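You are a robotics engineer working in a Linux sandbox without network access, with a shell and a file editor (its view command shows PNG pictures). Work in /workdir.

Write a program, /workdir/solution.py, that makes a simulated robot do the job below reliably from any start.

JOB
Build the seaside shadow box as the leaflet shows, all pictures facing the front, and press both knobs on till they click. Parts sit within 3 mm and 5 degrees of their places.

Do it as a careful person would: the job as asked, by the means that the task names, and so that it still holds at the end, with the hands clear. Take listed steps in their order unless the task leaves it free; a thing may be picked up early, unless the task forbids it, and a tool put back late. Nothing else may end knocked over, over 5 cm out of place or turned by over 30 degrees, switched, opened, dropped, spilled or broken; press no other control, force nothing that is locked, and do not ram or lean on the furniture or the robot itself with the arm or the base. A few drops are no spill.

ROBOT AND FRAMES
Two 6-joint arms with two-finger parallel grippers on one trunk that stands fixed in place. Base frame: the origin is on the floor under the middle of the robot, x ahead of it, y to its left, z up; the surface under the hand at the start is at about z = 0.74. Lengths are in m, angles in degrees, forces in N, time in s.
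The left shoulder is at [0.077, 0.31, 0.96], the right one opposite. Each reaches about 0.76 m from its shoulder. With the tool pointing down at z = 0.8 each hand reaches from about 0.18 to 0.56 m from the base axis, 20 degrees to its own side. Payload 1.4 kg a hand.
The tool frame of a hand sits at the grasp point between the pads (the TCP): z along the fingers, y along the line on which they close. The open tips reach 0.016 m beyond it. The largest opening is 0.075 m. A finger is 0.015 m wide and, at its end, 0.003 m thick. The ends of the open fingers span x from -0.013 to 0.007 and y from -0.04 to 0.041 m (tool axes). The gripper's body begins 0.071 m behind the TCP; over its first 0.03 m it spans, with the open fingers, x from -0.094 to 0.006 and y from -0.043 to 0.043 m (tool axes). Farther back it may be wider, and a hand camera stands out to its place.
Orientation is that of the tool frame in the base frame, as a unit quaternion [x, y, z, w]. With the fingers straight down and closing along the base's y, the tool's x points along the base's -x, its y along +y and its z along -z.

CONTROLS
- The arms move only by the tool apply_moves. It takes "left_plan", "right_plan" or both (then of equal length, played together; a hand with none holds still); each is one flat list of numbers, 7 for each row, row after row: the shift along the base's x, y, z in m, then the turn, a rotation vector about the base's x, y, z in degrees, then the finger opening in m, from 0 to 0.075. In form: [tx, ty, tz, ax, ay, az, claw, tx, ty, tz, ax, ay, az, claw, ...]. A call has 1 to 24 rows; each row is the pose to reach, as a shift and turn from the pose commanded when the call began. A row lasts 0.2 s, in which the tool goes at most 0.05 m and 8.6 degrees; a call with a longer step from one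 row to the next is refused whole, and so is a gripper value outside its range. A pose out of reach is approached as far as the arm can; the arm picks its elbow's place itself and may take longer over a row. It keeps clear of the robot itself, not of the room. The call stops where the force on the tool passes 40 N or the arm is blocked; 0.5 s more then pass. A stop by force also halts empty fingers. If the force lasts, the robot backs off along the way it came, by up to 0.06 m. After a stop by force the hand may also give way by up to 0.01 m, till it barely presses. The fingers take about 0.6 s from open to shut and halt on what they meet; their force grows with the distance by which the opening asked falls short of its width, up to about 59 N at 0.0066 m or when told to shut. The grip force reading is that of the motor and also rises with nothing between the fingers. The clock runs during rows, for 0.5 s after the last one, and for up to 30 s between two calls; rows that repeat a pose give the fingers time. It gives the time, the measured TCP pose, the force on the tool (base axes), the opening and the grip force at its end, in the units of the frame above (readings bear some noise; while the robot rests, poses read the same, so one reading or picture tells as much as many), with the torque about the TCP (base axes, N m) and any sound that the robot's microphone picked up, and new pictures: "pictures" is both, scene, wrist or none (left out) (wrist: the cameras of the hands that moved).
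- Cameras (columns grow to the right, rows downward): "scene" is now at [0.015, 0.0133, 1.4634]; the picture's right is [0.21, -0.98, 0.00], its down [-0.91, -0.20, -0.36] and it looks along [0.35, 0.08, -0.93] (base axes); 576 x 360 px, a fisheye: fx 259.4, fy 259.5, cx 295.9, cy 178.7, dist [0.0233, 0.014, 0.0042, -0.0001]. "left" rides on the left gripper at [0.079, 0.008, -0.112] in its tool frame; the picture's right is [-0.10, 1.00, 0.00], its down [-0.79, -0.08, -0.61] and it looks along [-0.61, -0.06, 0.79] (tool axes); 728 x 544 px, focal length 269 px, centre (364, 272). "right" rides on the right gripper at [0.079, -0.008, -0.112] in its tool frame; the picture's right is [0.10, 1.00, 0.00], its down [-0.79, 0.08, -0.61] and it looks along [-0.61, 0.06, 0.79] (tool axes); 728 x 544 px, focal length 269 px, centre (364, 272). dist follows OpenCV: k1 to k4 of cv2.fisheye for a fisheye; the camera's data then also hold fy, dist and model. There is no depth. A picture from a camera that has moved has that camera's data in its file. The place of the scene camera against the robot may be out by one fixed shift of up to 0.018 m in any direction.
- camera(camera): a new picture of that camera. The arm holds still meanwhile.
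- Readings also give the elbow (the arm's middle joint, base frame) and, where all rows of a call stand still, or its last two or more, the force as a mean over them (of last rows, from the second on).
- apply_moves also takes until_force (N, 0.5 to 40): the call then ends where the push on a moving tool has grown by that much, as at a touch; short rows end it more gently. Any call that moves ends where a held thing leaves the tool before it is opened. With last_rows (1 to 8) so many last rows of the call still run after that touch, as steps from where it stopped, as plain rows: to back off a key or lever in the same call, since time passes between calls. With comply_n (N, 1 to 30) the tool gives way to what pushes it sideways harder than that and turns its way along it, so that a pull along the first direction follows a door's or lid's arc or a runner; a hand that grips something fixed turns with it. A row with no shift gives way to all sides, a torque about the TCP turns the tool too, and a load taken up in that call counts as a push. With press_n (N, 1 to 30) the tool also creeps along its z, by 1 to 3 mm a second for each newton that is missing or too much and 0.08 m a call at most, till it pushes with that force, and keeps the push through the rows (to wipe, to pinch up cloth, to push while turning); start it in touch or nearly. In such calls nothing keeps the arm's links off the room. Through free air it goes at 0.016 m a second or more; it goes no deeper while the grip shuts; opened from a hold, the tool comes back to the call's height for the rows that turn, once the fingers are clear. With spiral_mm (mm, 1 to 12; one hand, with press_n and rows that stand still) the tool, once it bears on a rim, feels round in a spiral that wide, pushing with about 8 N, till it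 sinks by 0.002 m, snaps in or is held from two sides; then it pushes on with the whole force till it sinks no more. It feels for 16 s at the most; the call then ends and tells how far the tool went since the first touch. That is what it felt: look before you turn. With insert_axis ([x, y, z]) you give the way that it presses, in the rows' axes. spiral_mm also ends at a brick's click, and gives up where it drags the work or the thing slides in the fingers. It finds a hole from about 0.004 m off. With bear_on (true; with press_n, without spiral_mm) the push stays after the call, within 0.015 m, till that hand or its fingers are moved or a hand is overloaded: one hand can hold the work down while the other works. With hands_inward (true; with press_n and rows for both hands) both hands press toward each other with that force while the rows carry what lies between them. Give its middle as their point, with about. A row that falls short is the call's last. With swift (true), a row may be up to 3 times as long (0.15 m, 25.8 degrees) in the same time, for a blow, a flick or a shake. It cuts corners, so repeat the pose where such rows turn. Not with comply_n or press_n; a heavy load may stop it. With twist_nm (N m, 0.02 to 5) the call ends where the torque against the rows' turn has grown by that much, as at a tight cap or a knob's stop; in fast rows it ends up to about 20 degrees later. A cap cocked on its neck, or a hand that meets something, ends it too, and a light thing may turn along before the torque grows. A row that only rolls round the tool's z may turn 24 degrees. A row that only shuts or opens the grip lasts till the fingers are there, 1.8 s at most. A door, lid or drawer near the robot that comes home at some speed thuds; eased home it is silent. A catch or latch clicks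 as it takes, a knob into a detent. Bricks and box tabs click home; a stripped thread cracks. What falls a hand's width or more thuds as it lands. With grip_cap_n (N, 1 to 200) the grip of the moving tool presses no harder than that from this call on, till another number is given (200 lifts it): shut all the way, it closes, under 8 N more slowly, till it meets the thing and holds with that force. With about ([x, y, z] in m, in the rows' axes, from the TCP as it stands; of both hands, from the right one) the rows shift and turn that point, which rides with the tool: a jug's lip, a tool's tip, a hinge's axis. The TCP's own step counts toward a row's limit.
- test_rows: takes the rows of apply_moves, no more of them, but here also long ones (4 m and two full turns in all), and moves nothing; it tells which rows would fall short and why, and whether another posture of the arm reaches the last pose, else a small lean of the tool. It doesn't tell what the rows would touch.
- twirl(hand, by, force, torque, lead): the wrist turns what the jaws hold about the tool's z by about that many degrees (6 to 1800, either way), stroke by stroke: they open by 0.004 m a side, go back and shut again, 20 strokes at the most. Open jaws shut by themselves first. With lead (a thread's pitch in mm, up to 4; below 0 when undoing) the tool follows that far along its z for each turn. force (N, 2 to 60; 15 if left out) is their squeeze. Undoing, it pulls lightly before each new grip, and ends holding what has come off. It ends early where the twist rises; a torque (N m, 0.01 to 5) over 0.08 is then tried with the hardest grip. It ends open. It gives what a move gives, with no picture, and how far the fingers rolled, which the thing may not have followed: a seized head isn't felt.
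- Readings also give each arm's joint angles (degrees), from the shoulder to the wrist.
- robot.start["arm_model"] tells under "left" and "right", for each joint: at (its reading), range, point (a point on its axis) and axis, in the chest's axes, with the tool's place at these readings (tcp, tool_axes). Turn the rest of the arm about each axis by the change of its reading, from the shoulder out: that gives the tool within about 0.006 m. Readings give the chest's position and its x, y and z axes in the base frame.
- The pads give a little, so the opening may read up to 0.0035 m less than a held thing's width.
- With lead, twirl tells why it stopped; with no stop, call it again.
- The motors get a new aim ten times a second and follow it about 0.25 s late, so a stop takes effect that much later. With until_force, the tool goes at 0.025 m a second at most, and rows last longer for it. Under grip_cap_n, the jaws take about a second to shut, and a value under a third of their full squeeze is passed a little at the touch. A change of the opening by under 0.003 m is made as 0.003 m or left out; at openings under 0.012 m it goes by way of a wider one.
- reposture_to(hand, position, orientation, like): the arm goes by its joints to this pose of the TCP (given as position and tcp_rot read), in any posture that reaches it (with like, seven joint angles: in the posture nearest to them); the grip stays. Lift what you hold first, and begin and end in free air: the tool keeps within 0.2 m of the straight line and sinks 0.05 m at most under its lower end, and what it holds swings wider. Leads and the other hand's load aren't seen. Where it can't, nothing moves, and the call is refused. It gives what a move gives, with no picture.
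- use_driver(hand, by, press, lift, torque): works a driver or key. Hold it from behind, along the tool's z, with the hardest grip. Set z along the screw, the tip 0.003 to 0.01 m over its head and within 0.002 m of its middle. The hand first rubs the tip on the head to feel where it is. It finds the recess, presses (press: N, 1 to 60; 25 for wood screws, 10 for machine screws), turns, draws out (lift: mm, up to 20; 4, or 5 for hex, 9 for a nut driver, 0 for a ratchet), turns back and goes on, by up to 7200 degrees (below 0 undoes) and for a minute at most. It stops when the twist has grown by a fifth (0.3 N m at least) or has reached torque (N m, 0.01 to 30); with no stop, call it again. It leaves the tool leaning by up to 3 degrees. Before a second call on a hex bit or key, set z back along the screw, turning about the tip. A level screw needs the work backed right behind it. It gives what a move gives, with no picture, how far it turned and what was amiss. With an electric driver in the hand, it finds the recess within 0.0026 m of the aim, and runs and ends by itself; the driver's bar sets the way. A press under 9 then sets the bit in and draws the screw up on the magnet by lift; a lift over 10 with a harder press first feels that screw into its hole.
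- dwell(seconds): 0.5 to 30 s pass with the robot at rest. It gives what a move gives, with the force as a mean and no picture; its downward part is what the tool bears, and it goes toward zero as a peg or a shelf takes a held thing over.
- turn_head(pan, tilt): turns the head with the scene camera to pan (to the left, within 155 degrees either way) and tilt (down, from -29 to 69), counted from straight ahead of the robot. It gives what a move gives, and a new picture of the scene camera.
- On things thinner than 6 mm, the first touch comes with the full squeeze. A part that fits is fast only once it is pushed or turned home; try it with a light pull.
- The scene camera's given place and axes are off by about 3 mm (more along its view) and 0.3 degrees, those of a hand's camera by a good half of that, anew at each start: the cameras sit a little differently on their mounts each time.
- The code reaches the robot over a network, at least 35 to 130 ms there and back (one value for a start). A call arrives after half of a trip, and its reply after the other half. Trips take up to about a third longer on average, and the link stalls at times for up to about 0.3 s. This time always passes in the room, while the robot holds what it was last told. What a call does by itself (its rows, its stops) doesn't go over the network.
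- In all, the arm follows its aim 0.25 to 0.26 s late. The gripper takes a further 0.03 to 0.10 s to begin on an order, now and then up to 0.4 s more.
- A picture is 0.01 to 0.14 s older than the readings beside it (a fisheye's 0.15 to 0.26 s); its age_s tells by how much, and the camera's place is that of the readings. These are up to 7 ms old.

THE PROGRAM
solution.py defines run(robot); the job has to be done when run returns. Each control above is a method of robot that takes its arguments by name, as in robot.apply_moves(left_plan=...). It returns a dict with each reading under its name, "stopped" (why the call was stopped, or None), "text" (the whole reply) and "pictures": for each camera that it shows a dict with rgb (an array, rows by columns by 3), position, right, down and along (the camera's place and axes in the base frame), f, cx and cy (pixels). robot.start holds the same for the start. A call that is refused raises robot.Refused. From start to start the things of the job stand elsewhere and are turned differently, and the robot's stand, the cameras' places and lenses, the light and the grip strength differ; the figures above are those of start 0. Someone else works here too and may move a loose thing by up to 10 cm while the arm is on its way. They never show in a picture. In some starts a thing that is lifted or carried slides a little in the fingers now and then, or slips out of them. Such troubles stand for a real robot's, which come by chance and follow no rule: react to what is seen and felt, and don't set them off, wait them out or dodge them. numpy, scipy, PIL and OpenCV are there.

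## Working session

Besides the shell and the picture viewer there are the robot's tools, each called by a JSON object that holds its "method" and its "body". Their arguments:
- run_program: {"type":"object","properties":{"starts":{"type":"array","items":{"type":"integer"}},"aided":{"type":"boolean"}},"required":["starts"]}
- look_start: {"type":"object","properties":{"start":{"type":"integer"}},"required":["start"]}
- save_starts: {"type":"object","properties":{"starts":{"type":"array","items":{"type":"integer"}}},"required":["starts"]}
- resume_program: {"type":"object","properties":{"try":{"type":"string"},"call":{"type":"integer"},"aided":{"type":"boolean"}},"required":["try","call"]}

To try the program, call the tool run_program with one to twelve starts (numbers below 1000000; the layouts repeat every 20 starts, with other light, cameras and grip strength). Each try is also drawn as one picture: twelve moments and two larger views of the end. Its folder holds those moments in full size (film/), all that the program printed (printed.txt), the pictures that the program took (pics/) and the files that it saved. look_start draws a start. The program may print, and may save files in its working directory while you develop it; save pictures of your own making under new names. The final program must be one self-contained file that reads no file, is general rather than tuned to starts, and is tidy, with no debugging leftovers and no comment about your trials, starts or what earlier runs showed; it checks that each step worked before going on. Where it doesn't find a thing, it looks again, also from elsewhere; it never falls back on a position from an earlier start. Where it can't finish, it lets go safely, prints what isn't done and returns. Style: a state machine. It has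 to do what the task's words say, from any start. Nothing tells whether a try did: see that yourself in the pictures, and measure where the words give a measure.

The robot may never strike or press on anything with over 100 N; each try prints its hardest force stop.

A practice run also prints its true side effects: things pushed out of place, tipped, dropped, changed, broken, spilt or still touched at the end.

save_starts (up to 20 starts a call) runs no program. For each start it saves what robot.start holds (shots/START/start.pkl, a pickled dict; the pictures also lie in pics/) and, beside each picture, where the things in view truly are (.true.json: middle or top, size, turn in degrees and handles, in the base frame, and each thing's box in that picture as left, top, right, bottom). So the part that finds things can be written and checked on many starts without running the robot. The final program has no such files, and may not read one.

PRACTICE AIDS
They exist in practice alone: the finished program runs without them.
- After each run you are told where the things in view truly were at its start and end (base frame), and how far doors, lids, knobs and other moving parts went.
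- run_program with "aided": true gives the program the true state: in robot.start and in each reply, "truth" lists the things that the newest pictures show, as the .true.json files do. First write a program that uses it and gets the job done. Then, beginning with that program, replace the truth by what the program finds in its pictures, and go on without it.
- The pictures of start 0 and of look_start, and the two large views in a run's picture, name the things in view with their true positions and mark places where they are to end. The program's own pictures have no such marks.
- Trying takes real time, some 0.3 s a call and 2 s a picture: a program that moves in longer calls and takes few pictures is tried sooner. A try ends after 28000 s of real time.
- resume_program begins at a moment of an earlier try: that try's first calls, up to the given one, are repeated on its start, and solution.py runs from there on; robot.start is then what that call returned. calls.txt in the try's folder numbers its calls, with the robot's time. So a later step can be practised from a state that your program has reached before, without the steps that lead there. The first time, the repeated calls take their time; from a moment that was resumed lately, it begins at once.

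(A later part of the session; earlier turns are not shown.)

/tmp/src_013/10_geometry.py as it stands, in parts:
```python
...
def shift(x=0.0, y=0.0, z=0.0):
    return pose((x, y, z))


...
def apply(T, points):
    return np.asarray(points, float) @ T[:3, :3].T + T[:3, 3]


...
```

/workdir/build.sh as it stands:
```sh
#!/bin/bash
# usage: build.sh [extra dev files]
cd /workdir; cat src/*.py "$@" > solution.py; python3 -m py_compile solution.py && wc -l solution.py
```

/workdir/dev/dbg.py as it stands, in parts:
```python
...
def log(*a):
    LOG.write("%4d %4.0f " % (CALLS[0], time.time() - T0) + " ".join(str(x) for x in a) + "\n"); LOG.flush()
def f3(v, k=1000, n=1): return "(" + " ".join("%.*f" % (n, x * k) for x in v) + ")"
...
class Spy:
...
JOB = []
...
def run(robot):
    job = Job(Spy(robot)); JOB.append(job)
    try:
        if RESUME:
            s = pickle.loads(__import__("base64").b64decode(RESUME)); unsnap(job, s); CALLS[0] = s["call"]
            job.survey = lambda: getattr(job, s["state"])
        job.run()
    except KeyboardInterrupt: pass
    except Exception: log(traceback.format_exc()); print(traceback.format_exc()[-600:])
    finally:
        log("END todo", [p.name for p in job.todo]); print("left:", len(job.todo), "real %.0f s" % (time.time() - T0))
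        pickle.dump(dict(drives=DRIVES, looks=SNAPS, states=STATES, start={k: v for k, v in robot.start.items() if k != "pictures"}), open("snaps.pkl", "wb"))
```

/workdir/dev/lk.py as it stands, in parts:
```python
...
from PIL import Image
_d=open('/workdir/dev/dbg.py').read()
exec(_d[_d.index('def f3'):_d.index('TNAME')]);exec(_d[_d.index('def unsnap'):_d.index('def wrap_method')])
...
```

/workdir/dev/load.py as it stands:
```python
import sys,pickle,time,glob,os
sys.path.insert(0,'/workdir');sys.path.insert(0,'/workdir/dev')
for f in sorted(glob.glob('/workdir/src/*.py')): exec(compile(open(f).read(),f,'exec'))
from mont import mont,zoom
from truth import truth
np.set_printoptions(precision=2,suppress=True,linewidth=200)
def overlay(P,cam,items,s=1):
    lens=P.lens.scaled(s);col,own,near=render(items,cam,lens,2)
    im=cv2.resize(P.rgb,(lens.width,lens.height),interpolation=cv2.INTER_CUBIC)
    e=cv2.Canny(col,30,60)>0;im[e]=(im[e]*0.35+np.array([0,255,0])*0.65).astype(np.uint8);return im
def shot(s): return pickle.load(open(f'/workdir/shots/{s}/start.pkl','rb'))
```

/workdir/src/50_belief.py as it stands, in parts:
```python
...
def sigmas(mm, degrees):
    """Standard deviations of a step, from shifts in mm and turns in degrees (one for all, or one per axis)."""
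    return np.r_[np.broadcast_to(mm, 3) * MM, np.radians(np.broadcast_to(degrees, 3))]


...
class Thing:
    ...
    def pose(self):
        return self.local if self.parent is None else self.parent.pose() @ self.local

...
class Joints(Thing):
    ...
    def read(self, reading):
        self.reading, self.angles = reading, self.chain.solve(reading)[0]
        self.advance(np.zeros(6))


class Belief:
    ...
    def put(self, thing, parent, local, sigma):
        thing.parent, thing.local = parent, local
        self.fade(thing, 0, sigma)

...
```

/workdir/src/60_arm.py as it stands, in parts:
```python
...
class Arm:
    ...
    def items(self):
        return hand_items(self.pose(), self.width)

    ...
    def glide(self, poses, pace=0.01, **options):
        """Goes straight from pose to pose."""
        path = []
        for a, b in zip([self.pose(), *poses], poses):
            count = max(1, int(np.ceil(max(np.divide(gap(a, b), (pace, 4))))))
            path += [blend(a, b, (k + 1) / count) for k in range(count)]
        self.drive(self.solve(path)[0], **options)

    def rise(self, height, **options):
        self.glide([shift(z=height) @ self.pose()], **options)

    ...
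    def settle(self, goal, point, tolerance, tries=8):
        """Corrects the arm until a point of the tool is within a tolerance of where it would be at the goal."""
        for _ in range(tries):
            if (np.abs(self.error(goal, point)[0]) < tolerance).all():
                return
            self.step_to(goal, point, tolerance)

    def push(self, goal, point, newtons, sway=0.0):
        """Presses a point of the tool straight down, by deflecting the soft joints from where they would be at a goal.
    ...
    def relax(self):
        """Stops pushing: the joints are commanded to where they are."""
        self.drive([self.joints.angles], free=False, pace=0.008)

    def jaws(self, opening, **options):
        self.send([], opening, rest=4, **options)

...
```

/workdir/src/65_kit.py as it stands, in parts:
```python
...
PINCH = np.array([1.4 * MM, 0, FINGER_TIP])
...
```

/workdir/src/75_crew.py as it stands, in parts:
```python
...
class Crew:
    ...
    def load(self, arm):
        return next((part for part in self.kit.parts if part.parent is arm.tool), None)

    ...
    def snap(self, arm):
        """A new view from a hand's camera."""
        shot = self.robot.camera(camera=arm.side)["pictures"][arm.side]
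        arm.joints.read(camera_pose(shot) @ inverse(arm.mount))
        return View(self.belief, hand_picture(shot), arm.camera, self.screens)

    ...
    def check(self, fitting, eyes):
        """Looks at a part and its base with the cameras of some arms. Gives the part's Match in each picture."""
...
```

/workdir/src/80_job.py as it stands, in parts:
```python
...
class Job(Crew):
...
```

```bash
cd /workdir && sed -n '721,760p' runs/018_start6/log.txt | cut -c1-200; python3 dev/lk.py 018_start6 148,150,154 290,215,440,330; ls runs/018_start6; tail -30 runs/018_start6/printed.txt
```

```text
 595 1016    push (18, 0) (2.4 2.5 -7.5)(0.9 -1.7 0.3) F(-2.2 -1.0 18.4) T(-0.02 -0.06 -0.03)
 596 1024    push (22, 1.5) (2.8 3.9 -9.7)(1.2 -1.7 0.3) F(-0.3 0.2 22.1) T(-0.05 -0.01 -0.02)
 597 1027    push (26, 0) (3.2 4.2 -11.0)(1.6 -1.7 0.5) F(-1.9 -1.4 25.1) T(-0.01 -0.08 -0.02)
 598 1033    push (1,) (1.3 1.3 -2.1)(0.3 -1.2 0.4) F(-3.8 -2.4 0.6) T(0.02 -0.02 -0.02)
 599 1034    relax (1.6 0.8 -1.7)(-0.1 -1.2 0.5) F(-2.7 -0.7 1.1) T(0.01 -0.02 0.00)
 599 1034 TROUBLE the back knob does not click
 599 1034 STATE recover back knob 
 600 1036   jaws 12.9 (2.0 0.7 0.5)(-0.0 0.4 -0.1) F(0.4 0.1 -0.1) T(0.00 -0.01 0.01)
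 601 1038   jaws 16.8 (0.1 -0.2 -0.2)(0.0 -0.0 0.0) F(-1.3 -1.1 0.5) T(-0.01 -0.05 0.03)
 601 1038 STATE insert back knob in hand (-1.3 0.0 -0.1)(1.6 -1.9 0.2) eyes 1
 602 1039    relax (1.3 0.2 -1.1)(-0.3 -1.1 0.5) F(1.7 3.1 0.3) T(-0.01 -0.01 -0.02)
 602 1039   lowered (0, 0) h-1.1
 603 1040   look#155R box  500:0.57:0.69 d2.0 (-0.3 0.7 0.2)(0.0 0.0 0.1) err(1 3 0) y0.1 t0/0 BAD:pier 156:0.35,lighthouse 43:0.39,big wheel 87:0.21,pane 293:0.31
 603 1040     spot back knob 81:0.68 d1.4 (0.0 0.1 0.3)(0.0 -0.9 0.1) err(1 2 -2) y-21.3 t2/1 => (0.3 0.8 -0.7)(-0.2 -2.2 0.6)
 603 1040 STATE press back knob 
 604 1044    push (8, 0) (1.8 2.3 -4.5)(0.0 -2.3 0.5) F(-1.5 -0.8 8.8) T(-0.03 0.01 -0.04)
 605 1046    push (13, 0) (1.6 2.0 -5.9)(0.0 -2.5 0.5) F(1.1 1.2 15.2) T(-0.05 0.10 -0.07)
 606 1049    push (18, 0) (1.5 2.6 -7.4)(0.2 -2.5 0.6) F(-0.2 -0.0 18.5) T(-0.09 0.07 -0.01)
 607 1056    push (22, 1.5) (1.6 4.2 -9.5)(0.8 -2.6 0.6) F(-0.7 -0.7 22.1) T(-0.04 0.02 -0.04)
 608 1059    push (26, 0) (2.1 4.4 -11.0)(0.9 -2.6 0.7) F(-1.0 -0.3 25.1) T(-0.07 0.02 -0.03)
 609 1066    push (1,) (0.6 1.1 -1.9)(-0.4 -2.1 0.6) F(-3.4 -2.5 0.4) T(-0.03 0.00 -0.01)
 610 1067    relax (0.7 0.4 -1.4)(-0.6 -2.0 0.8) F(-0.2 -0.7 0.9) T(0.00 0.03 0.00)
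 610 1067 TROUBLE the back knob does not click
 610 1067 STATE recover back knob 
 611 1069   jaws 12.9 (0.1 0.1 -0.0)(0.0 -0.0 -0.0) F(-0.2 0.2 -0.2) T(-0.01 -0.04 0.03)
 612 1071   jaws 16.8 (0.0 0.1 0.0)(-0.0 -0.0 0.0) F(-0.7 -0.1 1.0) T(0.01 0.03 -0.01)
 612 1071 STATE insert back knob in hand (-1.3 0.1 -0.4)(2.0 -2.7 0.1) eyes 1
 613 1072    relax (0.6 0.3 -1.2)(-0.6 -2.0 0.8) F(0.4 1.4 1.2) T(0.05 0.00 -0.02)
 613 1072   lowered (0, 0) h-1.2
 614 1073   look#156R box  500:0.57:0.68 d2.0 (0.3 -0.2 -0.2)(0.0 -0.0 -0.0) err(1 3 0) y0.1 t0/0 BAD:pier 154:0.34,big wheel 86:0.18,pane 298:0.29
 614 1073     spot back knob 83:0.67 d1.4 (0.0 0.1 0.3)(0.1 -1.0 0.0) err(1 1 -2) y-22.1 t3/1 => (0.3 0.7 -0.5)(-0.5 -3.1 0.8)
 614 1073 STATE press back knob 
 615 1077    push (8, 0) (1.7 1.6 -4.0)(-0.1 -3.3 0.8) F(0.8 0.9 10.0) T(-0.01 0.08 -0.03)
 616 1080    push (13, 0) (1.5 2.5 -5.4)(-0.0 -3.4 0.8) F(-0.6 0.0 14.0) T(-0.10 0.04 -0.07)
 617 1084    push (18, 0) (1.6 2.6 -6.8)(0.1 -3.5 0.8) F(-0.2 0.7 19.4) T(-0.10 0.06 -0.01)
 618 1092    push (22, 1.5) (2.2 4.3 -9.3)(0.8 -3.4 0.9) F(-0.1 0.1 22.5) T(-0.06 0.04 -0.03)
 619 1095    push (26, 0) (2.4 4.7 -10.7)(0.9 -3.5 0.9) F(-2.0 -1.5 25.2) T(-0.06 0.01 -0.06)
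 620 1102    push (1,) (0.7 0.3 -1.4)(-0.7 -3.1 0.9) F(0.5 0.8 2.9) T(-0.03 0.11 0.00)
 621 1103    relax (0.9 0.3 -1.0)(-0.8 -3.0 0.9) F(-0.8 -0.8 0.7) T(0.06 0.01 0.02)
 621 1103 TROUBLE the back knob does not click
148 [np.True_, {'count': 160, 'share': 1.0, 'seen': True, 'clear': True, 'missing': False}]
150 [np.True_, {'count': 81, 'share': 0.6835828423500061, 'seen': True, 'clear': True, 'missing': False}]
154 [np.True_, {'count': 80, 'share': 0.6393728256225586, 'seen': True, 'clear': True, 'missing': False}]
calls.txt
film
film.png
log.txt
pics
printed.txt
snaps.pkl
solution.py
Trouble: the fingers closed to 0.0 mm on the left side panel.
Trouble: the left arm was stopped: stopped in row 21 (left hand): the force on the tool passed its limit at 40 N (the readings are from after the stop); the commanded pose is now the measured one.
Trouble: the left arm was stopped: stopped in row 4 (left hand): the force on the tool passed its limit at 40 N (the readings are from after the stop); the commanded pose is now the measured one.
Trouble: the left arm was stopped: stopped in row 8 (left hand): the force on the tool passed its limit at 40 N (the readings are from after the stop); the commanded pose is now the measured one.
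Trouble: the back knob does not click.
Trouble: the back knob does not click.
Trouble: the back knob does not click.
Trouble: the back knob does not click.
Trouble: the back knob does not click.
Trouble: the back knob does not click.
Not done: back knob.
left: 1 real 1223 s
```

View /workdir/v/a.png

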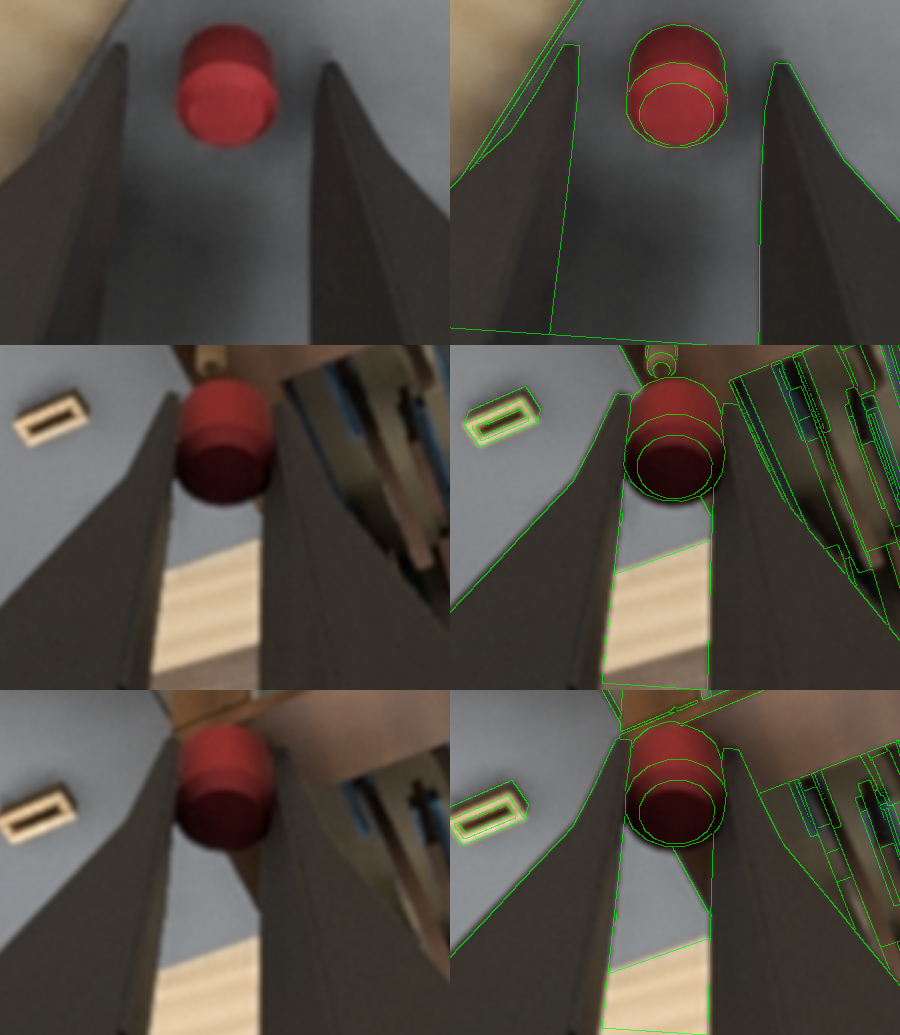

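```bash
cd /workdir && for r in 1 2 6; do echo == $r; grep -E "STATE (insert|press|release) .*knob|spot (front|back) knob.*=> \(|  down|push|TEXT|relax" runs/018_start$r/log.txt | awk '/STATE insert front knob/{f=1} f' | cut -c1-190 | head -42; done
```

```text
== 1
 549  978 STATE insert front knob in hand (-0.4 0.0 -0.4)(0.3 1.3 -0.0) eyes 1
 551  980     spot front knob 87:0.81 d0.7 (0.0 0.0 -0.0)(0.1 0.0 -0.0) err(3 5 -2) y83.3 t1/1 => (0.6 2.7 15.5)(0.5 -0.2 0.0)
 553  982    down (0.2 0.6 6.5)(0.3 0.7 -0.4) F(-5.8 -2.1 -0.1) T(0.01 -0.01 0.05)
 554  987    push (2, 0.6) (1.5 0.1 0.8)(0.2 0.1 0.1) F(2.5 0.8 1.9) T(-0.01 0.01 -0.02)
 555  988    down (0.4 -0.3 0.5)(0.3 0.6 0.4) F(-3.6 -0.6 1.0) T(0.00 -0.04 0.00)
 556  990    push (3, 0.0) (1.0 -0.1 -0.0)(0.1 0.0 0.3) F(2.6 0.6 5.4) T(0.00 0.03 0.05)
 557  992    relax (0.5 -0.3 1.2)(-0.0 0.1 0.2) F(-0.6 -0.4 -1.0) T(-0.03 0.01 0.01)
 558  993     spot front knob 87:0.84 d1.2 (-0.1 -0.0 0.1)(0.0 0.1 -0.0) err(3 5 -1) y83.4 t0/1 => (0.1 -0.3 1.4)(-0.1 0.2 0.1)
 558  993 STATE press front knob 
 559  996    push (8, 0) (1.0 -0.1 -1.5)(0.2 0.1 0.2) F(0.7 0.1 8.6) T(-0.08 0.06 0.01)
 560  998    push (13, 0) (1.3 0.2 -2.5)(0.2 0.2 0.3) F(0.8 0.4 13.4) T(-0.04 0.03 -0.03)
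 561 1000    TEXT ['heard: snap']
 561 1000    push (18, 0) (1.4 0.7 -4.7)(0.4 0.1 0.3) F(0.8 0.2 17.9) T(-0.11 0.11 -0.02)
 562 1004    push (1,) (0.5 -0.8 -0.3)(-0.1 0.1 0.2) F(1.4 0.5 1.4) T(-0.02 0.01 0.01)
 563 1005    relax (0.1 -0.7 -0.2)(-0.2 0.1 0.2) F(-2.7 -0.3 -0.6) T(-0.05 -0.05 0.00)
 563 1005 STATE release front knob 
 566 1008     spot front knob 140:0.92 d1.6 (0.2 -0.0 -0.0)(-0.2 0.2 -0.0) err(3 4 -1) y83.2 t0/0 => (0.1 -0.0 -0.0)(-0.2 0.2 -0.0)
 579 1031     spot back knob 83:0.86 d5.2 (0.2 0.3 -0.1)(-1.0 0.3 -0.0) err(2 4 -2) y70.4 t1/1 => (-0.6 0.2 26.2)(-1.2 0.7 -0.0)
 579 1031 STATE insert back knob in hand (-0.6 0.0 -0.3)(0.3 0.7 0.1) eyes 1
 581 1034     spot back knob 82:0.94 d0.7 (0.0 0.0 -0.2)(-0.6 0.0 -0.1) err(2 4 -3) y70.4 t1/1 => (-0.4 2.3 13.4)(-0.6 0.0 0.0)
 583 1036    down (-1.4 -0.0 6.9)(-0.2 0.8 -0.0) F(-2.6 -1.1 -0.3) T(-0.02 0.00 0.04)
 584 1041    push (2, 0.6) (-0.4 0.7 0.5)(0.3 0.4 0.2) F(0.8 0.5 0.5) T(0.01 -0.01 -0.05)
 585 1042    down (0.6 -0.4 -0.5)(-0.1 0.4 -0.3) F(-2.1 -2.7 2.2) T(0.06 0.02 0.05)
 586 1044    push (3, 0.0) (0.9 0.6 -0.9)(0.1 0.2 -0.1) F(1.6 1.6 5.6) T(-0.02 0.03 -0.01)
 587 1046    relax (0.6 0.1 0.1)(-0.1 0.3 -0.1) F(-1.7 -1.3 -0.7) T(0.01 -0.06 0.03)
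 588 1047     spot back knob 80:0.98 d1.2 (-0.0 0.0 -0.1)(-0.1 0.1 -0.1) err(1 5 -3) y70.0 t0/1 => (0.3 0.2 -0.0)(-0.2 0.2 -0.4)
 588 1047 STATE press back knob 
 589 1051    push (8, 0) (1.1 1.0 -2.5)(0.0 0.3 -0.3) F(0.2 0.2 9.4) T(-0.06 0.03 0.00)
 590 1053    push (13, 0) (1.1 1.2 -3.5)(0.2 0.4 -0.3) F(0.9 0.6 13.2) T(-0.04 0.04 0.01)
 591 1056    TEXT ['heard: snap']
 591 1056    push (18, 0) (0.9 1.9 -5.5)(0.3 0.4 -0.3) F(-0.5 -0.2 17.0) T(-0.11 -0.05 -0.04)
 592 1060    push (1,) (0.3 -0.8 -1.5)(-0.2 0.3 -0.4) F(0.8 1.1 0.9) T(-0.05 -0.07 -0.02)
 593 1061    relax (0.0 -1.3 -1.6)(-0.3 0.3 -0.4) F(-1.0 -0.6 -1.4) T(-0.04 -0.11 -0.01)
 593 1061 STATE release back knob 
 596 1064     spot back knob 145:0.95 d1.5 (0.0 0.2 -0.8)(-0.8 0.3 -0.0) err(2 4 -2) y70.4 t1/0 => (0.0 0.2 -0.8)(-0.8 0.3 -0.0)
== 2
 508  856 STATE insert front knob in hand (0.2 0.0 1.2)(0.6 -0.6 0.2) eyes 1
 510  858     spot front knob 89:0.54 d1.0 (-0.1 -0.0 0.1)(-0.3 -0.2 0.0) err(-2 -3 -3) y-86.0 t1/1 => (0.8 -1.9 16.8)(-0.8 -0.1 0.1)
 513  862    down (-0.4 1.6 5.7)(0.6 0.7 1.2) F(-2.6 -3.7 -0.3) T(0.00 -0.03 -0.01)
 514  868    push (2, 0.6) (0.7 1.9 0.4)(0.5 0.0 0.1) F(1.0 0.6 1.9) T(-0.02 -0.04 -0.02)
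 515  869    down (-0.3 0.7 0.1)(0.2 0.3 -0.4) F(-4.1 -3.6 0.7) T(0.06 -0.02 0.00)
 516  872    push (3, 0.0) (0.4 1.1 -0.2)(0.3 0.1 -0.2) F(1.0 1.8 5.4) T(-0.02 0.01 0.00)
 517  874    relax (0.0 1.3 0.9)(0.2 0.3 -0.1) F(-0.1 -0.3 1.0) T(-0.04 0.01 -0.01)
 518  878     spot front knob 91:0.77 d1.4 (0.0 0.0 -0.3)(-0.7 1.4 -0.0) err(-2 -3 -3) y-86.3 t2/1 => (-0.1 0.3 0.3)(-0.5 1.7 -0.2)
 518  878 STATE press front knob 
 519  885    push (8, 0) (0.9 2.0 -1.7)(-0.1 1.7 0.0) F(-0.7 -0.5 8.7) T(0.03 -0.02 -0.01)
 520  888    TEXT ['heard: snap']
 520  888    push (13, 0) (1.2 2.5 -3.5)(-0.1 1.5 -0.1) F(-0.9 0.1 13.5) T(0.01 -0.08 0.02)
 521  891    push (1,) (0.5 1.7 -1.1)(-0.4 1.6 -0.1) F(0.2 1.1 2.1) T(0.07 -0.01 -0.02)
 522  892    relax (0.5 1.8 -0.8)(-0.4 1.6 -0.1) F(-0.6 -1.1 -0.4) T(0.06 -0.03 0.00)
 522  892 STATE release front knob 
 525  896     spot front knob 142:0.87 d1.5 (0.1 0.2 -0.5)(-0.5 0.3 0.0) err(-2 -3 -2) y-86.1 t1/0 => (0.1 0.2 -0.5)(-0.5 0.2 0.0)
 538  913     spot back knob 85:0.99 d5.1 (-1.1 -0.7 1.9)(-1.0 1.0 0.3) err(-3 -3 0) y20.9 t2/1 => (-0.5 -0.6 30.4)(-1.9 0.9 -0.0)
 538  914 STATE insert back knob in hand (1.0 -0.1 -1.0)(0.4 1.5 -0.3) eyes 1
 541  916     spot back knob 88:0.98 d0.7 (0.1 -0.0 -0.2)(-0.2 -0.1 0.3) err(-3 -3 -0) y21.5 t0/1 => (-0.4 -0.1 14.8)(-0.3 0.2 0.6)
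 542  917    down (-1.1 0.1 5.8)(-0.4 0.2 0.8) F(2.8 1.3 2.0) T(-0.01 0.09 0.01)
 543  923    push (2, 0.6) (-1.4 -0.1 2.5)(-0.1 0.2 0.1) F(-1.1 -0.6 -0.2) T(-0.02 -0.03 0.00)
 544  924    down (-1.3 -0.3 1.4)(-0.1 0.4 0.5) F(-1.4 -1.2 6.0) T(0.01 -0.04 -0.07)
 545  925    down (-1.2 -0.2 1.3)(-0.3 1.0 0.5) F(-0.6 -0.9 6.7) T(-0.05 -0.01 -0.01)
 546  927    push (3, 0.0) (-1.2 -0.4 1.5)(-0.2 0.8 0.4) F(1.8 1.1 5.6) T(-0.04 0.03 0.01)
 547  928    relax (-1.6 -0.5 1.9)(-0.3 0.9 0.5) F(-0.9 0.2 1.0) T(0.01 -0.01 0.04)
 548  929     spot back knob 87:0.91 d1.2 (0.3 0.2 -0.2)(0.4 -0.7 0.2) err(-3 -3 -0) y21.4 t0/1 => (-0.6 -0.6 1.8)(0.2 0.1 0.6)
 548  929 STATE press back knob 
 549  931    push (8, 0) (-0.8 0.1 0.9)(0.2 0.2 0.6) F(0.4 0.2 9.6) T(-0.07 -0.04 -0.02)
 550  933    push (13, 0) (-0.7 -0.2 0.6)(0.2 0.2 0.6) F(-0.7 0.4 13.6) T(-0.06 -0.04 0.04)
 551  934    TEXT ['heard: snap']
 551  934    push (18, 0) (-0.5 0.3 -0.6)(0.3 0.1 0.6) F(0.2 0.3 17.3) T(-0.11 -0.03 0.01)
 552  937    push (1,) (-0.4 -0.2 0.6)(0.2 0.1 0.7) F(-0.1 0.7 0.1) T(-0.05 -0.03 -0.02)
 553  938    relax (-0.6 -0.0 0.7)(0.2 0.1 0.8) F(-0.9 0.8 -0.6) T(-0.04 -0.04 0.00)
 553  938 STATE release back knob 
 556  940     spot back knob 142:0.91 d1.8 (-0.1 -0.1 0.1)(0.1 0.3 0.0) err(-3 -3 -1) y21.0 t0/0 => (-0.0 -0.1 0.5)(0.1 0.3 0.0)
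== 6
 523  904 STATE insert front knob in hand (-1.0 0.0 2.9)(-0.0 0.7 0.2) eyes 1
 526  907     spot front knob 85:0.93 d0.6 (-0.2 -0.1 0.2)(-0.1 0.4 -0.1) err(3 1 -4) y-34.7 t1/1 => (-0.4 0.2 16.2)(-0.6 0.2 0.1)
 530  910    down (0.5 0.7 7.4)(-0.2 0.3 -0.1) F(1.0 0.4 0.1) T(0.03 0.01 -0.01)
 531  915    push (2, 0.6) (2.5 -0.2 4.2)(-0.2 -0.5 -0.2) F(-0.9 -0.6 0.2) T(-0.03 0.00 -0.01)
 532  916    down (0.8 -0.0 -1.3)(-0.6 -0.7 0.0) F(-1.9 -2.6 0.8) T(0.02 0.02 0.01)
 533  917    relax (1.3 -0.0 -0.2)(-0.8 -0.7 0.0) F(-1.0 -0.9 -1.2) T(0.01 -0.01 -0.05)
 534  918     spot front knob 83:1.00 d1.1 (0.1 0.0 -0.1)(-0.0 -0.1 -0.1) err(3 1 -4) y-34.8 t1/2 => (1.3 0.7 -0.6)(-0.7 -1.0 -0.1)
 534  918 STATE press front knob 
 535  920    push (8, 0) (2.8 0.6 -3.0)(-0.6 -1.3 -0.1) F(-1.2 -0.3 7.7) T(-0.01 0.00 -0.01)
 536  922    push (13, 0) (3.6 0.5 -3.7)(-0.9 -1.7 -0.1) F(-1.2 -0.7 11.4) T(-0.05 0.02 0.02)
 537  924    TEXT ['heard: snap']
 537  924    push (18, 0) (3.0 0.4 -5.3)(-0.8 -1.6 -0.1) F(-1.3 -0.5 15.8) T(0.09 0.00 -0.01)
 538  927    push (1,) (1.6 0.1 -2.8)(-0.9 -1.2 -0.0) F(-0.6 -0.7 -1.3) T(0.09 -0.10 0.00)
 539  928    relax (1.4 0.2 -2.8)(-1.0 -1.1 -0.0) F(-1.1 0.2 -2.0) T(0.14 -0.10 -0.03)
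 539  928 STATE release front knob 
 542  931     spot front knob 135:1.00 d1.5 (0.3 0.4 -0.4)(-0.3 -0.0 -0.0) err(3 2 -1) y-34.7 t0/0 => (0.3 0.3 -0.4)(-0.3 -0.0 -0.0)
 556  951     spot back knob 81:0.68 d5.1 (0.9 0.5 -1.5)(0.5 -1.8 -0.1) err(2 2 -4) y-22.0 t2/0 => (0.4 3.3 25.5)(0.8 -2.0 -0.1)
 556  951 STATE insert back knob in hand (-1.7 -0.0 0.6)(0.3 -1.7 0.2) eyes 1
 563  957     spot back knob 81:0.66 d0.9 (-0.0 -0.1 0.0)(-0.4 0.1 -0.1) err(2 2 -4) y-21.9 t0/2 => (-2.0 2.4 11.3)(-0.1 -0.3 -0.1)
 570  963    down (-0.4 2.0 4.9)(0.2 -0.1 0.1) F(0.7 0.4 1.6) T(0.04 0.05 0.04)
 571  964    down (-0.3 1.9 4.3)(0.2 -0.1 0.1) F(1.4 1.4 5.1) T(-0.01 0.08 0.04)
 572  966    push (3, 0.0) (0.3 2.6 3.7)(0.3 -0.1 0.1) F(-0.4 -0.5 5.2) T(0.01 0.03 0.04)
 573  971    push (5, 1.0) (-0.0 3.2 3.0)(0.7 0.1 0.1) F(-2.6 -2.5 5.6) T(-0.01 -0.02 0.00)
 574  976    push (8, 1.5) (0.6 3.1 2.4)(0.5 0.1 0.2) F(-1.2 -1.0 9.2) T(0.00 0.04 0.01)
 575  981    push (11, 1.5) (0.8 3.6 1.4)(0.7 0.1 0.2) F(-1.2 -1.1 11.3) T(-0.05 0.05 -0.02)
 576  984    relax (-0.6 2.1 5.0)(0.1 0.3 0.3) F(2.3 1.3 2.6) T(-0.08 0.04 -0.03)
 577  988     spot back knob 82:0.56 d1.3 (-0.3 -0.2 0.2)(-0.5 0.4 -0.0) err(1 2 -4) y-21.6 t1/2 => (-1.5 2.2 6.0)(-0.5 0.8 0.3)
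 582  996     spot back knob 81:0.62 d0.9 (0.1 0.0 -0.0)(-0.4 -0.1 0.0) err(1 2 -4) y-21.9 t0/2 => (0.3 3.6 11.1)(0.2 0.0 0.0)
 589 1003    down (1.1 1.5 4.2)(-0.0 0.5 -0.3) F(-5.4 -5.8 -0.2) T(0.01 -0.03 0.05)
 590 1004    down (0.6 0.5 -2.4)(0.2 -0.1 -0.1) F(-0.6 -0.5 1.7) T(-0.05 0.06 -0.03)
 591 1005    relax (0.9 0.8 -1.9)(0.3 -0.0 0.1) F(-0.5 0.2 0.8) T(0.00 0.03 0.02)
 592 1006     spot back knob 80:0.64 d1.3 (-0.1 -0.0 0.6)(0.3 -1.1 0.1) err(2 2 -3) y-21.6 t1/2 => (0.5 0.7 -1.0)(0.4 -1.2 0.3)
 592 1006 STATE press back knob 
 593 1010    push (8, 0) (2.4 1.5 -4.5)(0.5 -1.4 0.2) F(0.0 0.5 9.5) T(-0.03 0.04 -0.03)
 594 1013    push (13, 0) (2.5 1.8 -5.8)(0.8 -1.5 0.4) F(1.0 0.8 15.5) T(-0.01 0.02 -0.05)
 595 1016    push (18, 0) (2.4 2.5 -7.5)(0.9 -1.7 0.3) F(-2.2 -1.0 18.4) T(-0.02 -0.06 -0.03)
 596 1024    push (22, 1.5) (2.8 3.9 -9.7)(1.2 -1.7 0.3) F(-0.3 0.2 22.1) T(-0.05 -0.01 -0.02)
 597 1027    push (26, 0) (3.2 4.2 -11.0)(1.6 -1.7 0.5) F(-1.9 -1.4 25.1) T(-0.01 -0.08 -0.02)
 598 1033    push (1,) (1.3 1.3 -2.1)(0.3 -1.2 0.4) F(-3.8 -2.4 0.6) T(0.02 -0.02 -0.02)
 599 1034    relax (1.6 0.8 -1.7)(-0.1 -1.2 0.5) F(-2.7 -0.7 1.1) T(0.01 -0.02 0.00)
 601 1038 STATE insert back knob in hand (-1.3 0.0 -0.1)(1.6 -1.9 0.2) eyes 1
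 602 1039    relax (1.3 0.2 -1.1)(-0.3 -1.1 0.5) F(1.7 3.1 0.3) T(-0.01 -0.01 -0.02)
```

```bash
cd /workdir && ls dev; cat > dev/mkres.py <<'EOF'
"""usage: mkres.py RUN CALL [STATE] : writes /tmp/res.py that resumes from the state logged at that call"""
import sys,pickle,glob,base64
S=pickle.load(open(glob.glob(f'/workdir/runs/*{sys.argv[1]}')[-1]+'/snaps.pkl','rb'))
s=[s for s in S['states'] if s['call']==int(sys.argv[2])];print([x['state'] for x in s]);s=s[-1]
if len(sys.argv)>3: s['state']=sys.argv[3]
open('/tmp/res.py','w').write('RESUME = %r\n'%base64.b64encode(pickle.dumps(s)).decode())
EOF
python3 dev/mkres.py 018_start6 599 knobtest
cat > /tmp/kt.py <<'EOF'
def knobtest(self):
    f = self.fitting; arm, part = f.arm, f.part
    def show(tag):
        self.snap(arm)
        T = {t["name"]: t for t in TRUTH["now"]}
        for t in TRUTH["now"]:
            if t["name"] in ("corner knob", "top frame", "shadow box frame"): log(tag, t)
    show("held")
    arm.jaws(0.03); show("open")
    self.belief.put(part, f.base, shift(z=0.001) @ f.seat, sigmas((0.5, 0.5, 1.5), (1.5, 1, 0.7)))
    here = arm.pose(); arm.rise(0.025, pace=0.006); self.check(f, [arm]); show("risen")
    arm.jaws(0.0)
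    goal = lambda z: pose(apply(part.pose(), (0, 0, part.height + z)), here[:3, :3]) @ shift(*-PINCH)
    arm.settle(goal(0.004), PINCH, sigmas(1.0, 1.5)); self.check(f, [arm]); arm.settle(goal(0.003), PINCH, sigmas(1.0, 1.5))
    for n in (3, 8, 13, 18, 22, 26):
        arm.push(goal(0), PINCH, n)
        if arm.clicks != self.clicks: break
    arm.push(goal(0), PINCH, 1); arm.relax(); arm.rise(0.012, pace=0.006); show("poked")
    if arm.clicks != self.clicks: return None
    arm.jaws(0.034)
    grip = lambda: pose(apply(part.pose(), (0, 0, 0.0065)), here[:3, :3]) @ shift(*-PINCH)
    self.check(f, [arm]); arm.glide([grip()], pace=0.005); arm.settle(grip(), PINCH, sigmas((1, 0.7, 1), 1.5)); arm.jaws(0.0)
    start = arm.pose()
    for n in (-1.5, -2.5, -3.5):
        arm.push(start, PINCH, n); log("pull", n, f3(arm.pose()[:3, 3] - start[:3, 3])); show("pulled")
    arm.relax()
    for n in (2, 8, 13, 18, 22, 26):
        arm.push(start, PINCH, n); log("push", n, f3(arm.pose()[:3, 3] - start[:3, 3]))
        if arm.clicks != self.clicks: break
    arm.push(start, PINCH, 1); arm.relax(); arm.jaws(0.03); arm.rise(0.03); show("end")
Job.knobtest = knobtest
EOF
./build.sh dev/dbg.py /tmp/res.py /tmp/kt.py; sed -n 1,3p runs/018_start6/calls.txt; sed -n 598,601p runs/018_start6/calls.txt | cut -c1-150
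```

```text
ba.py
base.py
boxmodel.py
boxpar.pkl
cam.py
cams.pkl
camsL.pkl
camsLR.pkl
camsR.pkl
cheat.py
click_box.py
dbg.py
e1.py
e2.py
e3.py
e4.py
e5.py
exp2.py
f1.py
f10.py
f11.py
f12.py
f2.py
f3.py
f4.py
f5.py
f6.py
f7.py
f8.py
f9.py
fg.py
fin.py
fingerpar.pkl
hv.py
hv2.py
kin.py
lk.py
load.py
m2.py
mock.py
off.py
off2.py
one.py
ortho.py
p1.py
pair.py
panelpar.pkl
parts2.py
pl.py
rect.py
refit.py
s1.py
sag.py
sag2.py
sh.py
sm.sh
t1.py
t2.py
t3.py
t4.py
t5.py
tips.py
truth.py
util.py
x1.py
x1a.py
['recover']
2524 solution.py
1 4.3 s apply_moves
2 9.0 s apply_moves
3 10.4 s turn_head
598 1028.7 s apply_moves
599 1029.7 s apply_moves
600 1031.1 s apply_moves
601 1032.5 s apply_moves
```

{"method": "resume_program", "body": {"try": "018_start6", "call": 599, "aided": true}}

```text
start 6: the program crashed; ended at 1030 s after 0 calls; force stops 3, the hardest at 40 N; side effects: sb knob1 is still touched; picture: runs/019_start6/film.png
truly, at the start (base frame, m): shadow box frame middle [0.512, -0.172, 0.8], turned 33.0 degrees; surf cutout middle [0.377, 0.203, 0.76], turned -88.0 degrees; beach hut cutout middle [0.383, 0.057, 0.77], turned -88.0 degrees; boat cutout middle [0.438, 0.059, 0.778], turned -88.0 degrees; wave cutout middle [0.432, 0.206, 0.765], turned -88.0 degrees; pier cutout middle [0.491, 0.221, 0.778], turned -88.0 degrees; lighthouse cutout middle [0.498, 0.051, 0.791], turned -88.0 degrees; big wheel cutout middle [0.495, 0.131, 0.791], turned -88.0 degrees; striped side panel middle [0.567, 0.215, 0.792], turned -88.0 degrees; striped side panel middle [0.572, 0.083, 0.792], turned -88.0 degrees; sky panel middle [0.584, -0.405, 0.792], turned -88.0 degrees; clear pane middle [0.529, -0.407, 0.792], turned -88.0 degrees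; top frame middle [0.38, -0.391, 0.766], turned -177.0 degrees; corner knob middle [0.395, -0.567, 0.756], turned 34.0 degrees; corner knob middle [0.437, -0.558, 0.756], turned 23.0 degrees; panel board middle [0.47, -0.439, 0.75], turned -88.0 degrees
truly, at the end (base frame, m): shadow box frame middle [0.407, -0.083, 0.8], turned 1.0 degrees; surf cutout middle [0.407, -0.119, 0.766], turned 1.0 degrees; beach hut cutout middle [0.371, -0.1, 0.776], turned 2.0 degrees; boat cutout middle [0.445, -0.099, 0.784], turned 1.0 degrees; wave cutout middle [0.407, -0.081, 0.771], turned 1.0 degrees; pier cutout middle [0.374, -0.062, 0.784], turned 1.0 degrees; lighthouse cutout middle [0.454, -0.064, 0.797], turned 1.0 degrees; big wheel cutout middle [0.41, -0.049, 0.797], turned 1.0 degrees; striped side panel middle [0.489, -0.08, 0.798], turned -89.0 degrees; striped side panel middle [0.325, -0.084, 0.798], turned -89.0 degrees; sky panel middle [0.405, -0.026, 0.798], turned 1.0 degrees; clear pane middle [0.408, -0.139, 0.798], turned 1.0 degrees; top frame middle [0.406, -0.082, 0.858], turned -179.0 degrees; corner knob middle [0.327, -0.139, 0.859], turned -54.0 degrees; corner knob middle [0.486, -0.026, 0.86], turned 143.0 degrees; cutout board middle [0.486, 0.146, 0.75], turned -88.0 degrees
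Traceback (most recent call last):
  File "solution.py", line 2482, in run
    job = Job(Spy(robot)); JOB.append(job)
  File "solution.py", line 2101, in __init__
    super().__init__(robot)
    ~~~~~~~~~~~~~~~~^^^^^^^
  File "solution.py", line 1904, in __init__
    self.arms = {side: Arm(robot, self.belief, side) for side in ("left", "right")}
                       ~~~^^^^^^^^^^^^^^^^^^^^^^^^^^
  File "solution.py", line 1184, in __init__
    self.mount = inverse(self.joints.reading) @ camera_pose(robot.start["pictures"][side])
                                                            ~~~~~~~~~~~~~~~~~~~~~~~^^^^^^
KeyError: 'left'
```

```bash
cd /workdir && cat > dev/mkres.py <<'EOF'
"""usage: mkres.py RUN CALL [STATE] : writes /tmp/res.py that resumes from the state logged at that call"""
import sys,pickle,glob,base64,json
d=glob.glob(f'/workdir/runs/*{sys.argv[1]}')[-1];S=pickle.load(open(d+'/snaps.pkl','rb'))
s=[s for s in S['states'] if s['call']==int(sys.argv[2])];print([x['state'] for x in s]);s=s[-1]
if len(sys.argv)>3: s['state']=sys.argv[3]
s['start']=dict(S['start'],pictures={c:json.load(open(f'{d}/pics/000_{c}.json')) for c in('left','right')})
open('/tmp/res.py','w').write('RESUME = %r\n'%base64.b64encode(pickle.dumps(s)).decode())
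EOF
python3 - <<'EOF'
s=open('/workdir/dev/dbg.py').read()
s=s.replace('''    job = Job(Spy(robot)); JOB.append(job)
''','''    spy = Spy(robot)
    if RESUME:
        spy.start = pickle.loads(__import__("base64").b64decode(RESUME))["start"]
        for p in spy.start["pictures"].values(): p["rgb"] = np.zeros((544, 728, 3), np.uint8)
    job = Job(spy); JOB.append(job)
''').replace("for k, v in robot.start.items()","for k, v in spy.start.items()")
open('/workdir/dev/dbg.py','w').write(s)
EOF
python3 dev/mkres.py 018_start6 599 knobtest; ./build.sh dev/dbg.py /tmp/res.py /tmp/kt.py
```

```text
['recover']
2528 solution.py
```

{"method": "resume_program", "body": {"try": "018_start6", "call": 599, "aided": true}}

```text
start 6: the program ran to its end; ended at 1054 s after 19 calls; force stops 0; side effects: none; picture: runs/020_start6/film.png
truly, at the start (base frame, m): shadow box frame middle [0.512, -0.172, 0.8], turned 33.0 degrees; surf cutout middle [0.377, 0.203, 0.76], turned -88.0 degrees; beach hut cutout middle [0.383, 0.057, 0.77], turned -88.0 degrees; boat cutout middle [0.438, 0.059, 0.778], turned -88.0 degrees; wave cutout middle [0.432, 0.206, 0.765], turned -88.0 degrees; pier cutout middle [0.491, 0.221, 0.778], turned -88.0 degrees; lighthouse cutout middle [0.498, 0.051, 0.791], turned -88.0 degrees; big wheel cutout middle [0.495, 0.131, 0.791], turned -88.0 degrees; striped side panel middle [0.567, 0.215, 0.792], turned -88.0 degrees; striped side panel middle [0.572, 0.083, 0.792], turned -88.0 degrees; sky panel middle [0.584, -0.405, 0.792], turned -88.0 degrees; clear pane middle [0.529, -0.407, 0.792], turned -88.0 degrees; top frame middle [0.38, -0.391, 0.766], turned -177.0 degrees; corner knob middle [0.395, -0.567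, 0.756], turned 34.0 degrees; corner knob middle [0.437, -0.558, 0.756], turned 23.0 degrees; panel board middle [0.47, -0.439, 0.75], turned -88.0 degrees
truly, at the end (base frame, m): shadow box frame middle [0.407, -0.083, 0.8], turned 1.0 degrees; surf cutout middle [0.407, -0.119, 0.766], turned 1.0 degrees; wave cutout middle [0.407, -0.082, 0.771], turned 1.0 degrees; pier cutout middle [0.374, -0.062, 0.784], turned 1.0 degrees; lighthouse cutout middle [0.454, -0.064, 0.797], turned 1.0 degrees; big wheel cutout middle [0.41, -0.049, 0.797], turned 1.0 degrees; striped side panel middle [0.489, -0.08, 0.798], turned -89.0 degrees; striped side panel middle [0.325, -0.084, 0.798], turned -89.0 degrees; sky panel middle [0.406, -0.026, 0.798], turned 1.0 degrees; clear pane middle [0.408, -0.139, 0.798], turned 1.0 degrees; top frame middle [0.406, -0.082, 0.858], turned -179.0 degrees; corner knob middle [0.328, -0.139, 0.859], turned -54.0 degrees; corner knob middle [0.486, -0.026, 0.859], turned 143.0 degrees; cutout board middle [0.486, 0.146, 0.75], turned -88.0 degrees; shadow box leaflet middle [0.784, -0.023, 0.873], turned -84.0 degrees; panel board middle [0.47, -0.439, 0.75], turned -88.0 degrees
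left: 1 real 40 s
```

```bash
cd /workdir && cut -c1-230 runs/020_start6/log.txt
```

```text
 600    3 held {'name': 'shadow box frame', 'centre': [0.407, -0.083, 0.8], 'size': [0.176, 0.124, 0.12], 'yaw': 1.0, 'tilt': 0, 'foot_top_z': [0.74, 0.859]}
 600    3 held {'name': 'top frame', 'centre': [0.406, -0.082, 0.858], 'size': [0.176, 0.124, 0.028], 'yaw': -179.0, 'tilt': 0, 'foot_top_z': [0.844, 0.872]}
 600    3 held {'name': 'corner knob', 'centre': [0.327, -0.139, 0.859], 'size': [0.018, 0.018, 0.017], 'yaw': -54.0, 'tilt': 0, 'foot_top_z': [0.851, 0.868]}
 600    3 held {'name': 'corner knob', 'centre': [0.486, -0.026, 0.86], 'size': [0.018, 0.018, 0.017], 'yaw': 143.0, 'tilt': 1, 'foot_top_z': [0.852, 0.869]}
 601    5   jaws 29.7 (-1.1 0.7 0.7)(-0.4 0.2 0.0) F(2.2 1.8 1.8) T(-0.01 0.07 0.02)
 602    6 open {'name': 'shadow box frame', 'centre': [0.407, -0.083, 0.8], 'size': [0.176, 0.124, 0.12], 'yaw': 1.0, 'tilt': 0, 'foot_top_z': [0.74, 0.859]}
 602    6 open {'name': 'top frame', 'centre': [0.406, -0.082, 0.858], 'size': [0.176, 0.124, 0.028], 'yaw': -179.0, 'tilt': 0, 'foot_top_z': [0.844, 0.872]}
 602    6 open {'name': 'corner knob', 'centre': [0.328, -0.139, 0.859], 'size': [0.018, 0.018, 0.017], 'yaw': -54.0, 'tilt': 0, 'foot_top_z': [0.851, 0.868]}
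 602    6 open {'name': 'corner knob', 'centre': [0.486, -0.026, 0.86], 'size': [0.018, 0.018, 0.017], 'yaw': 143.0, 'tilt': 0, 'foot_top_z': [0.852, 0.869]}
 603    8   glide (-1.6 -3.1 4.3)(-0.5 0.2 0.1) w29.7 F(0.7 0.4 -1.1) T(0.01 -0.03 0.03)
 604   11   seek box True (0.408 -0.080 0.740) 1 err(1 3 -1) y0.1 t0/0
 604   12   look#2R box  500:0.54:0.66/500:0.53:0.66/500:0.53:0.65 d1.3 (0.3 0.1 0.5)(0.0 -0.0 -0.0) err(1 3 0) y0.1 t0/0 BAD:pier 111:0.38,lighthouse 55:0.30,big wheel 28:0.36,pane 398:0.20
 604   12     spot back knob 134:0.76 d1.6 (0.0 0.3 -1.0)(0.0 -0.3 0.0) err(1 2 -2) y-21.9 t0/0 => (0.0 0.3 0.0)(0.0 -0.3 0.0)
 605   15 risen {'name': 'shadow box frame', 'centre': [0.407, -0.083, 0.8], 'size': [0.176, 0.124, 0.12], 'yaw': 1.0, 'tilt': 0, 'foot_top_z': [0.74, 0.859]}
 605   15 risen {'name': 'top frame', 'centre': [0.406, -0.082, 0.858], 'size': [0.176, 0.124, 0.028], 'yaw': -179.0, 'tilt': 0, 'foot_top_z': [0.844, 0.872]}
 605   15 risen {'name': 'corner knob', 'centre': [0.328, -0.139, 0.859], 'size': [0.018, 0.018, 0.017], 'yaw': -54.0, 'tilt': 0, 'foot_top_z': [0.851, 0.868]}
 605   15 risen {'name': 'corner knob', 'centre': [0.486, -0.026, 0.86], 'size': [0.018, 0.018, 0.017], 'yaw': 143.0, 'tilt': 0, 'foot_top_z': [0.852, 0.869]}
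 606   16   jaws 0.0 (-0.9 -0.7 -0.1)(-0.1 0.1 -0.1) F(0.1 0.2 -0.9) T(0.03 -0.03 0.01)
 609   20   settle 3 (-2.1 -4.5 -1.5)(-0.6 0.2 0.0) -> (0.2 -0.7 0.3)(0.3 -0.3 -0.2)
 610   21   look#4R box  500:0.59:0.65 d0.7 (0.3 0.3 -0.5)(0.0 -0.0 0.0) err(1 3 0) y0.1 t0/0 BAD:pier 155:0.35,lighthouse 52:0.35,big wheel 145:0.18,sky 22:0.07,pane 398:0.22
 610   21     spot back knob 111:0.74 d0.6 (0.1 0.0 -0.6)(-0.5 -0.0 0.0) err(1 2 -2) y-21.9 t1/0 => (0.2 0.3 -0.4)(-0.5 -0.3 0.0)
 611   23   settle 1 (1.0 -1.5 -1.8)(0.4 -0.2 -0.2) -> (-0.7 -0.0 -0.1)(0.4 0.0 -0.2)
 612   26    push (3,) (0.2 0.3 -0.4)(-0.5 -0.3 0.0) F(-0.2 -0.1 5.9) T(-0.03 0.05 0.00)
 613   29    push (8,) (0.2 0.3 -0.4)(-0.5 -0.3 0.0) F(1.6 1.1 11.8) T(-0.06 0.08 -0.01)
 614   32    TEXT ['heard: snap']
 614   32    push (13,) (0.2 0.3 -0.4)(-0.5 -0.3 0.0) F(-1.1 -1.1 14.7) T(-0.06 0.07 -0.02)
 615   36    push (1,) (0.2 0.3 -0.4)(-0.5 -0.3 0.0) F(-3.5 -2.8 1.7) T(0.01 -0.02 -0.02)
 616   38    relax (0.2 0.3 -0.4)(-0.5 -0.3 0.0) F(0.5 0.9 2.8) T(-0.02 0.03 0.05)
 617   39   glide (-0.5 -2.4 2.7)(-0.5 0.1 0.1) w0.0 F(-0.9 -0.4 -0.5) T(0.00 -0.02 0.02)
 618   40 poked {'name': 'shadow box frame', 'centre': [0.407, -0.083, 0.8], 'size': [0.176, 0.124, 0.12], 'yaw': 1.0, 'tilt': 0, 'foot_top_z': [0.74, 0.859]}
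 618   40 poked {'name': 'top frame', 'centre': [0.406, -0.082, 0.858], 'size': [0.176, 0.124, 0.028], 'yaw': -179.0, 'tilt': 0, 'foot_top_z': [0.844, 0.872]}
 618   40 poked {'name': 'corner knob', 'centre': [0.328, -0.139, 0.859], 'size': [0.018, 0.018, 0.017], 'yaw': -54.0, 'tilt': 0, 'foot_top_z': [0.851, 0.868]}
 618   40 poked {'name': 'corner knob', 'centre': [0.486, -0.026, 0.859], 'size': [0.018, 0.018, 0.017], 'yaw': 143.0, 'tilt': 0, 'foot_top_z': [0.851, 0.868]}
 618   40 END todo ['back knob']
```

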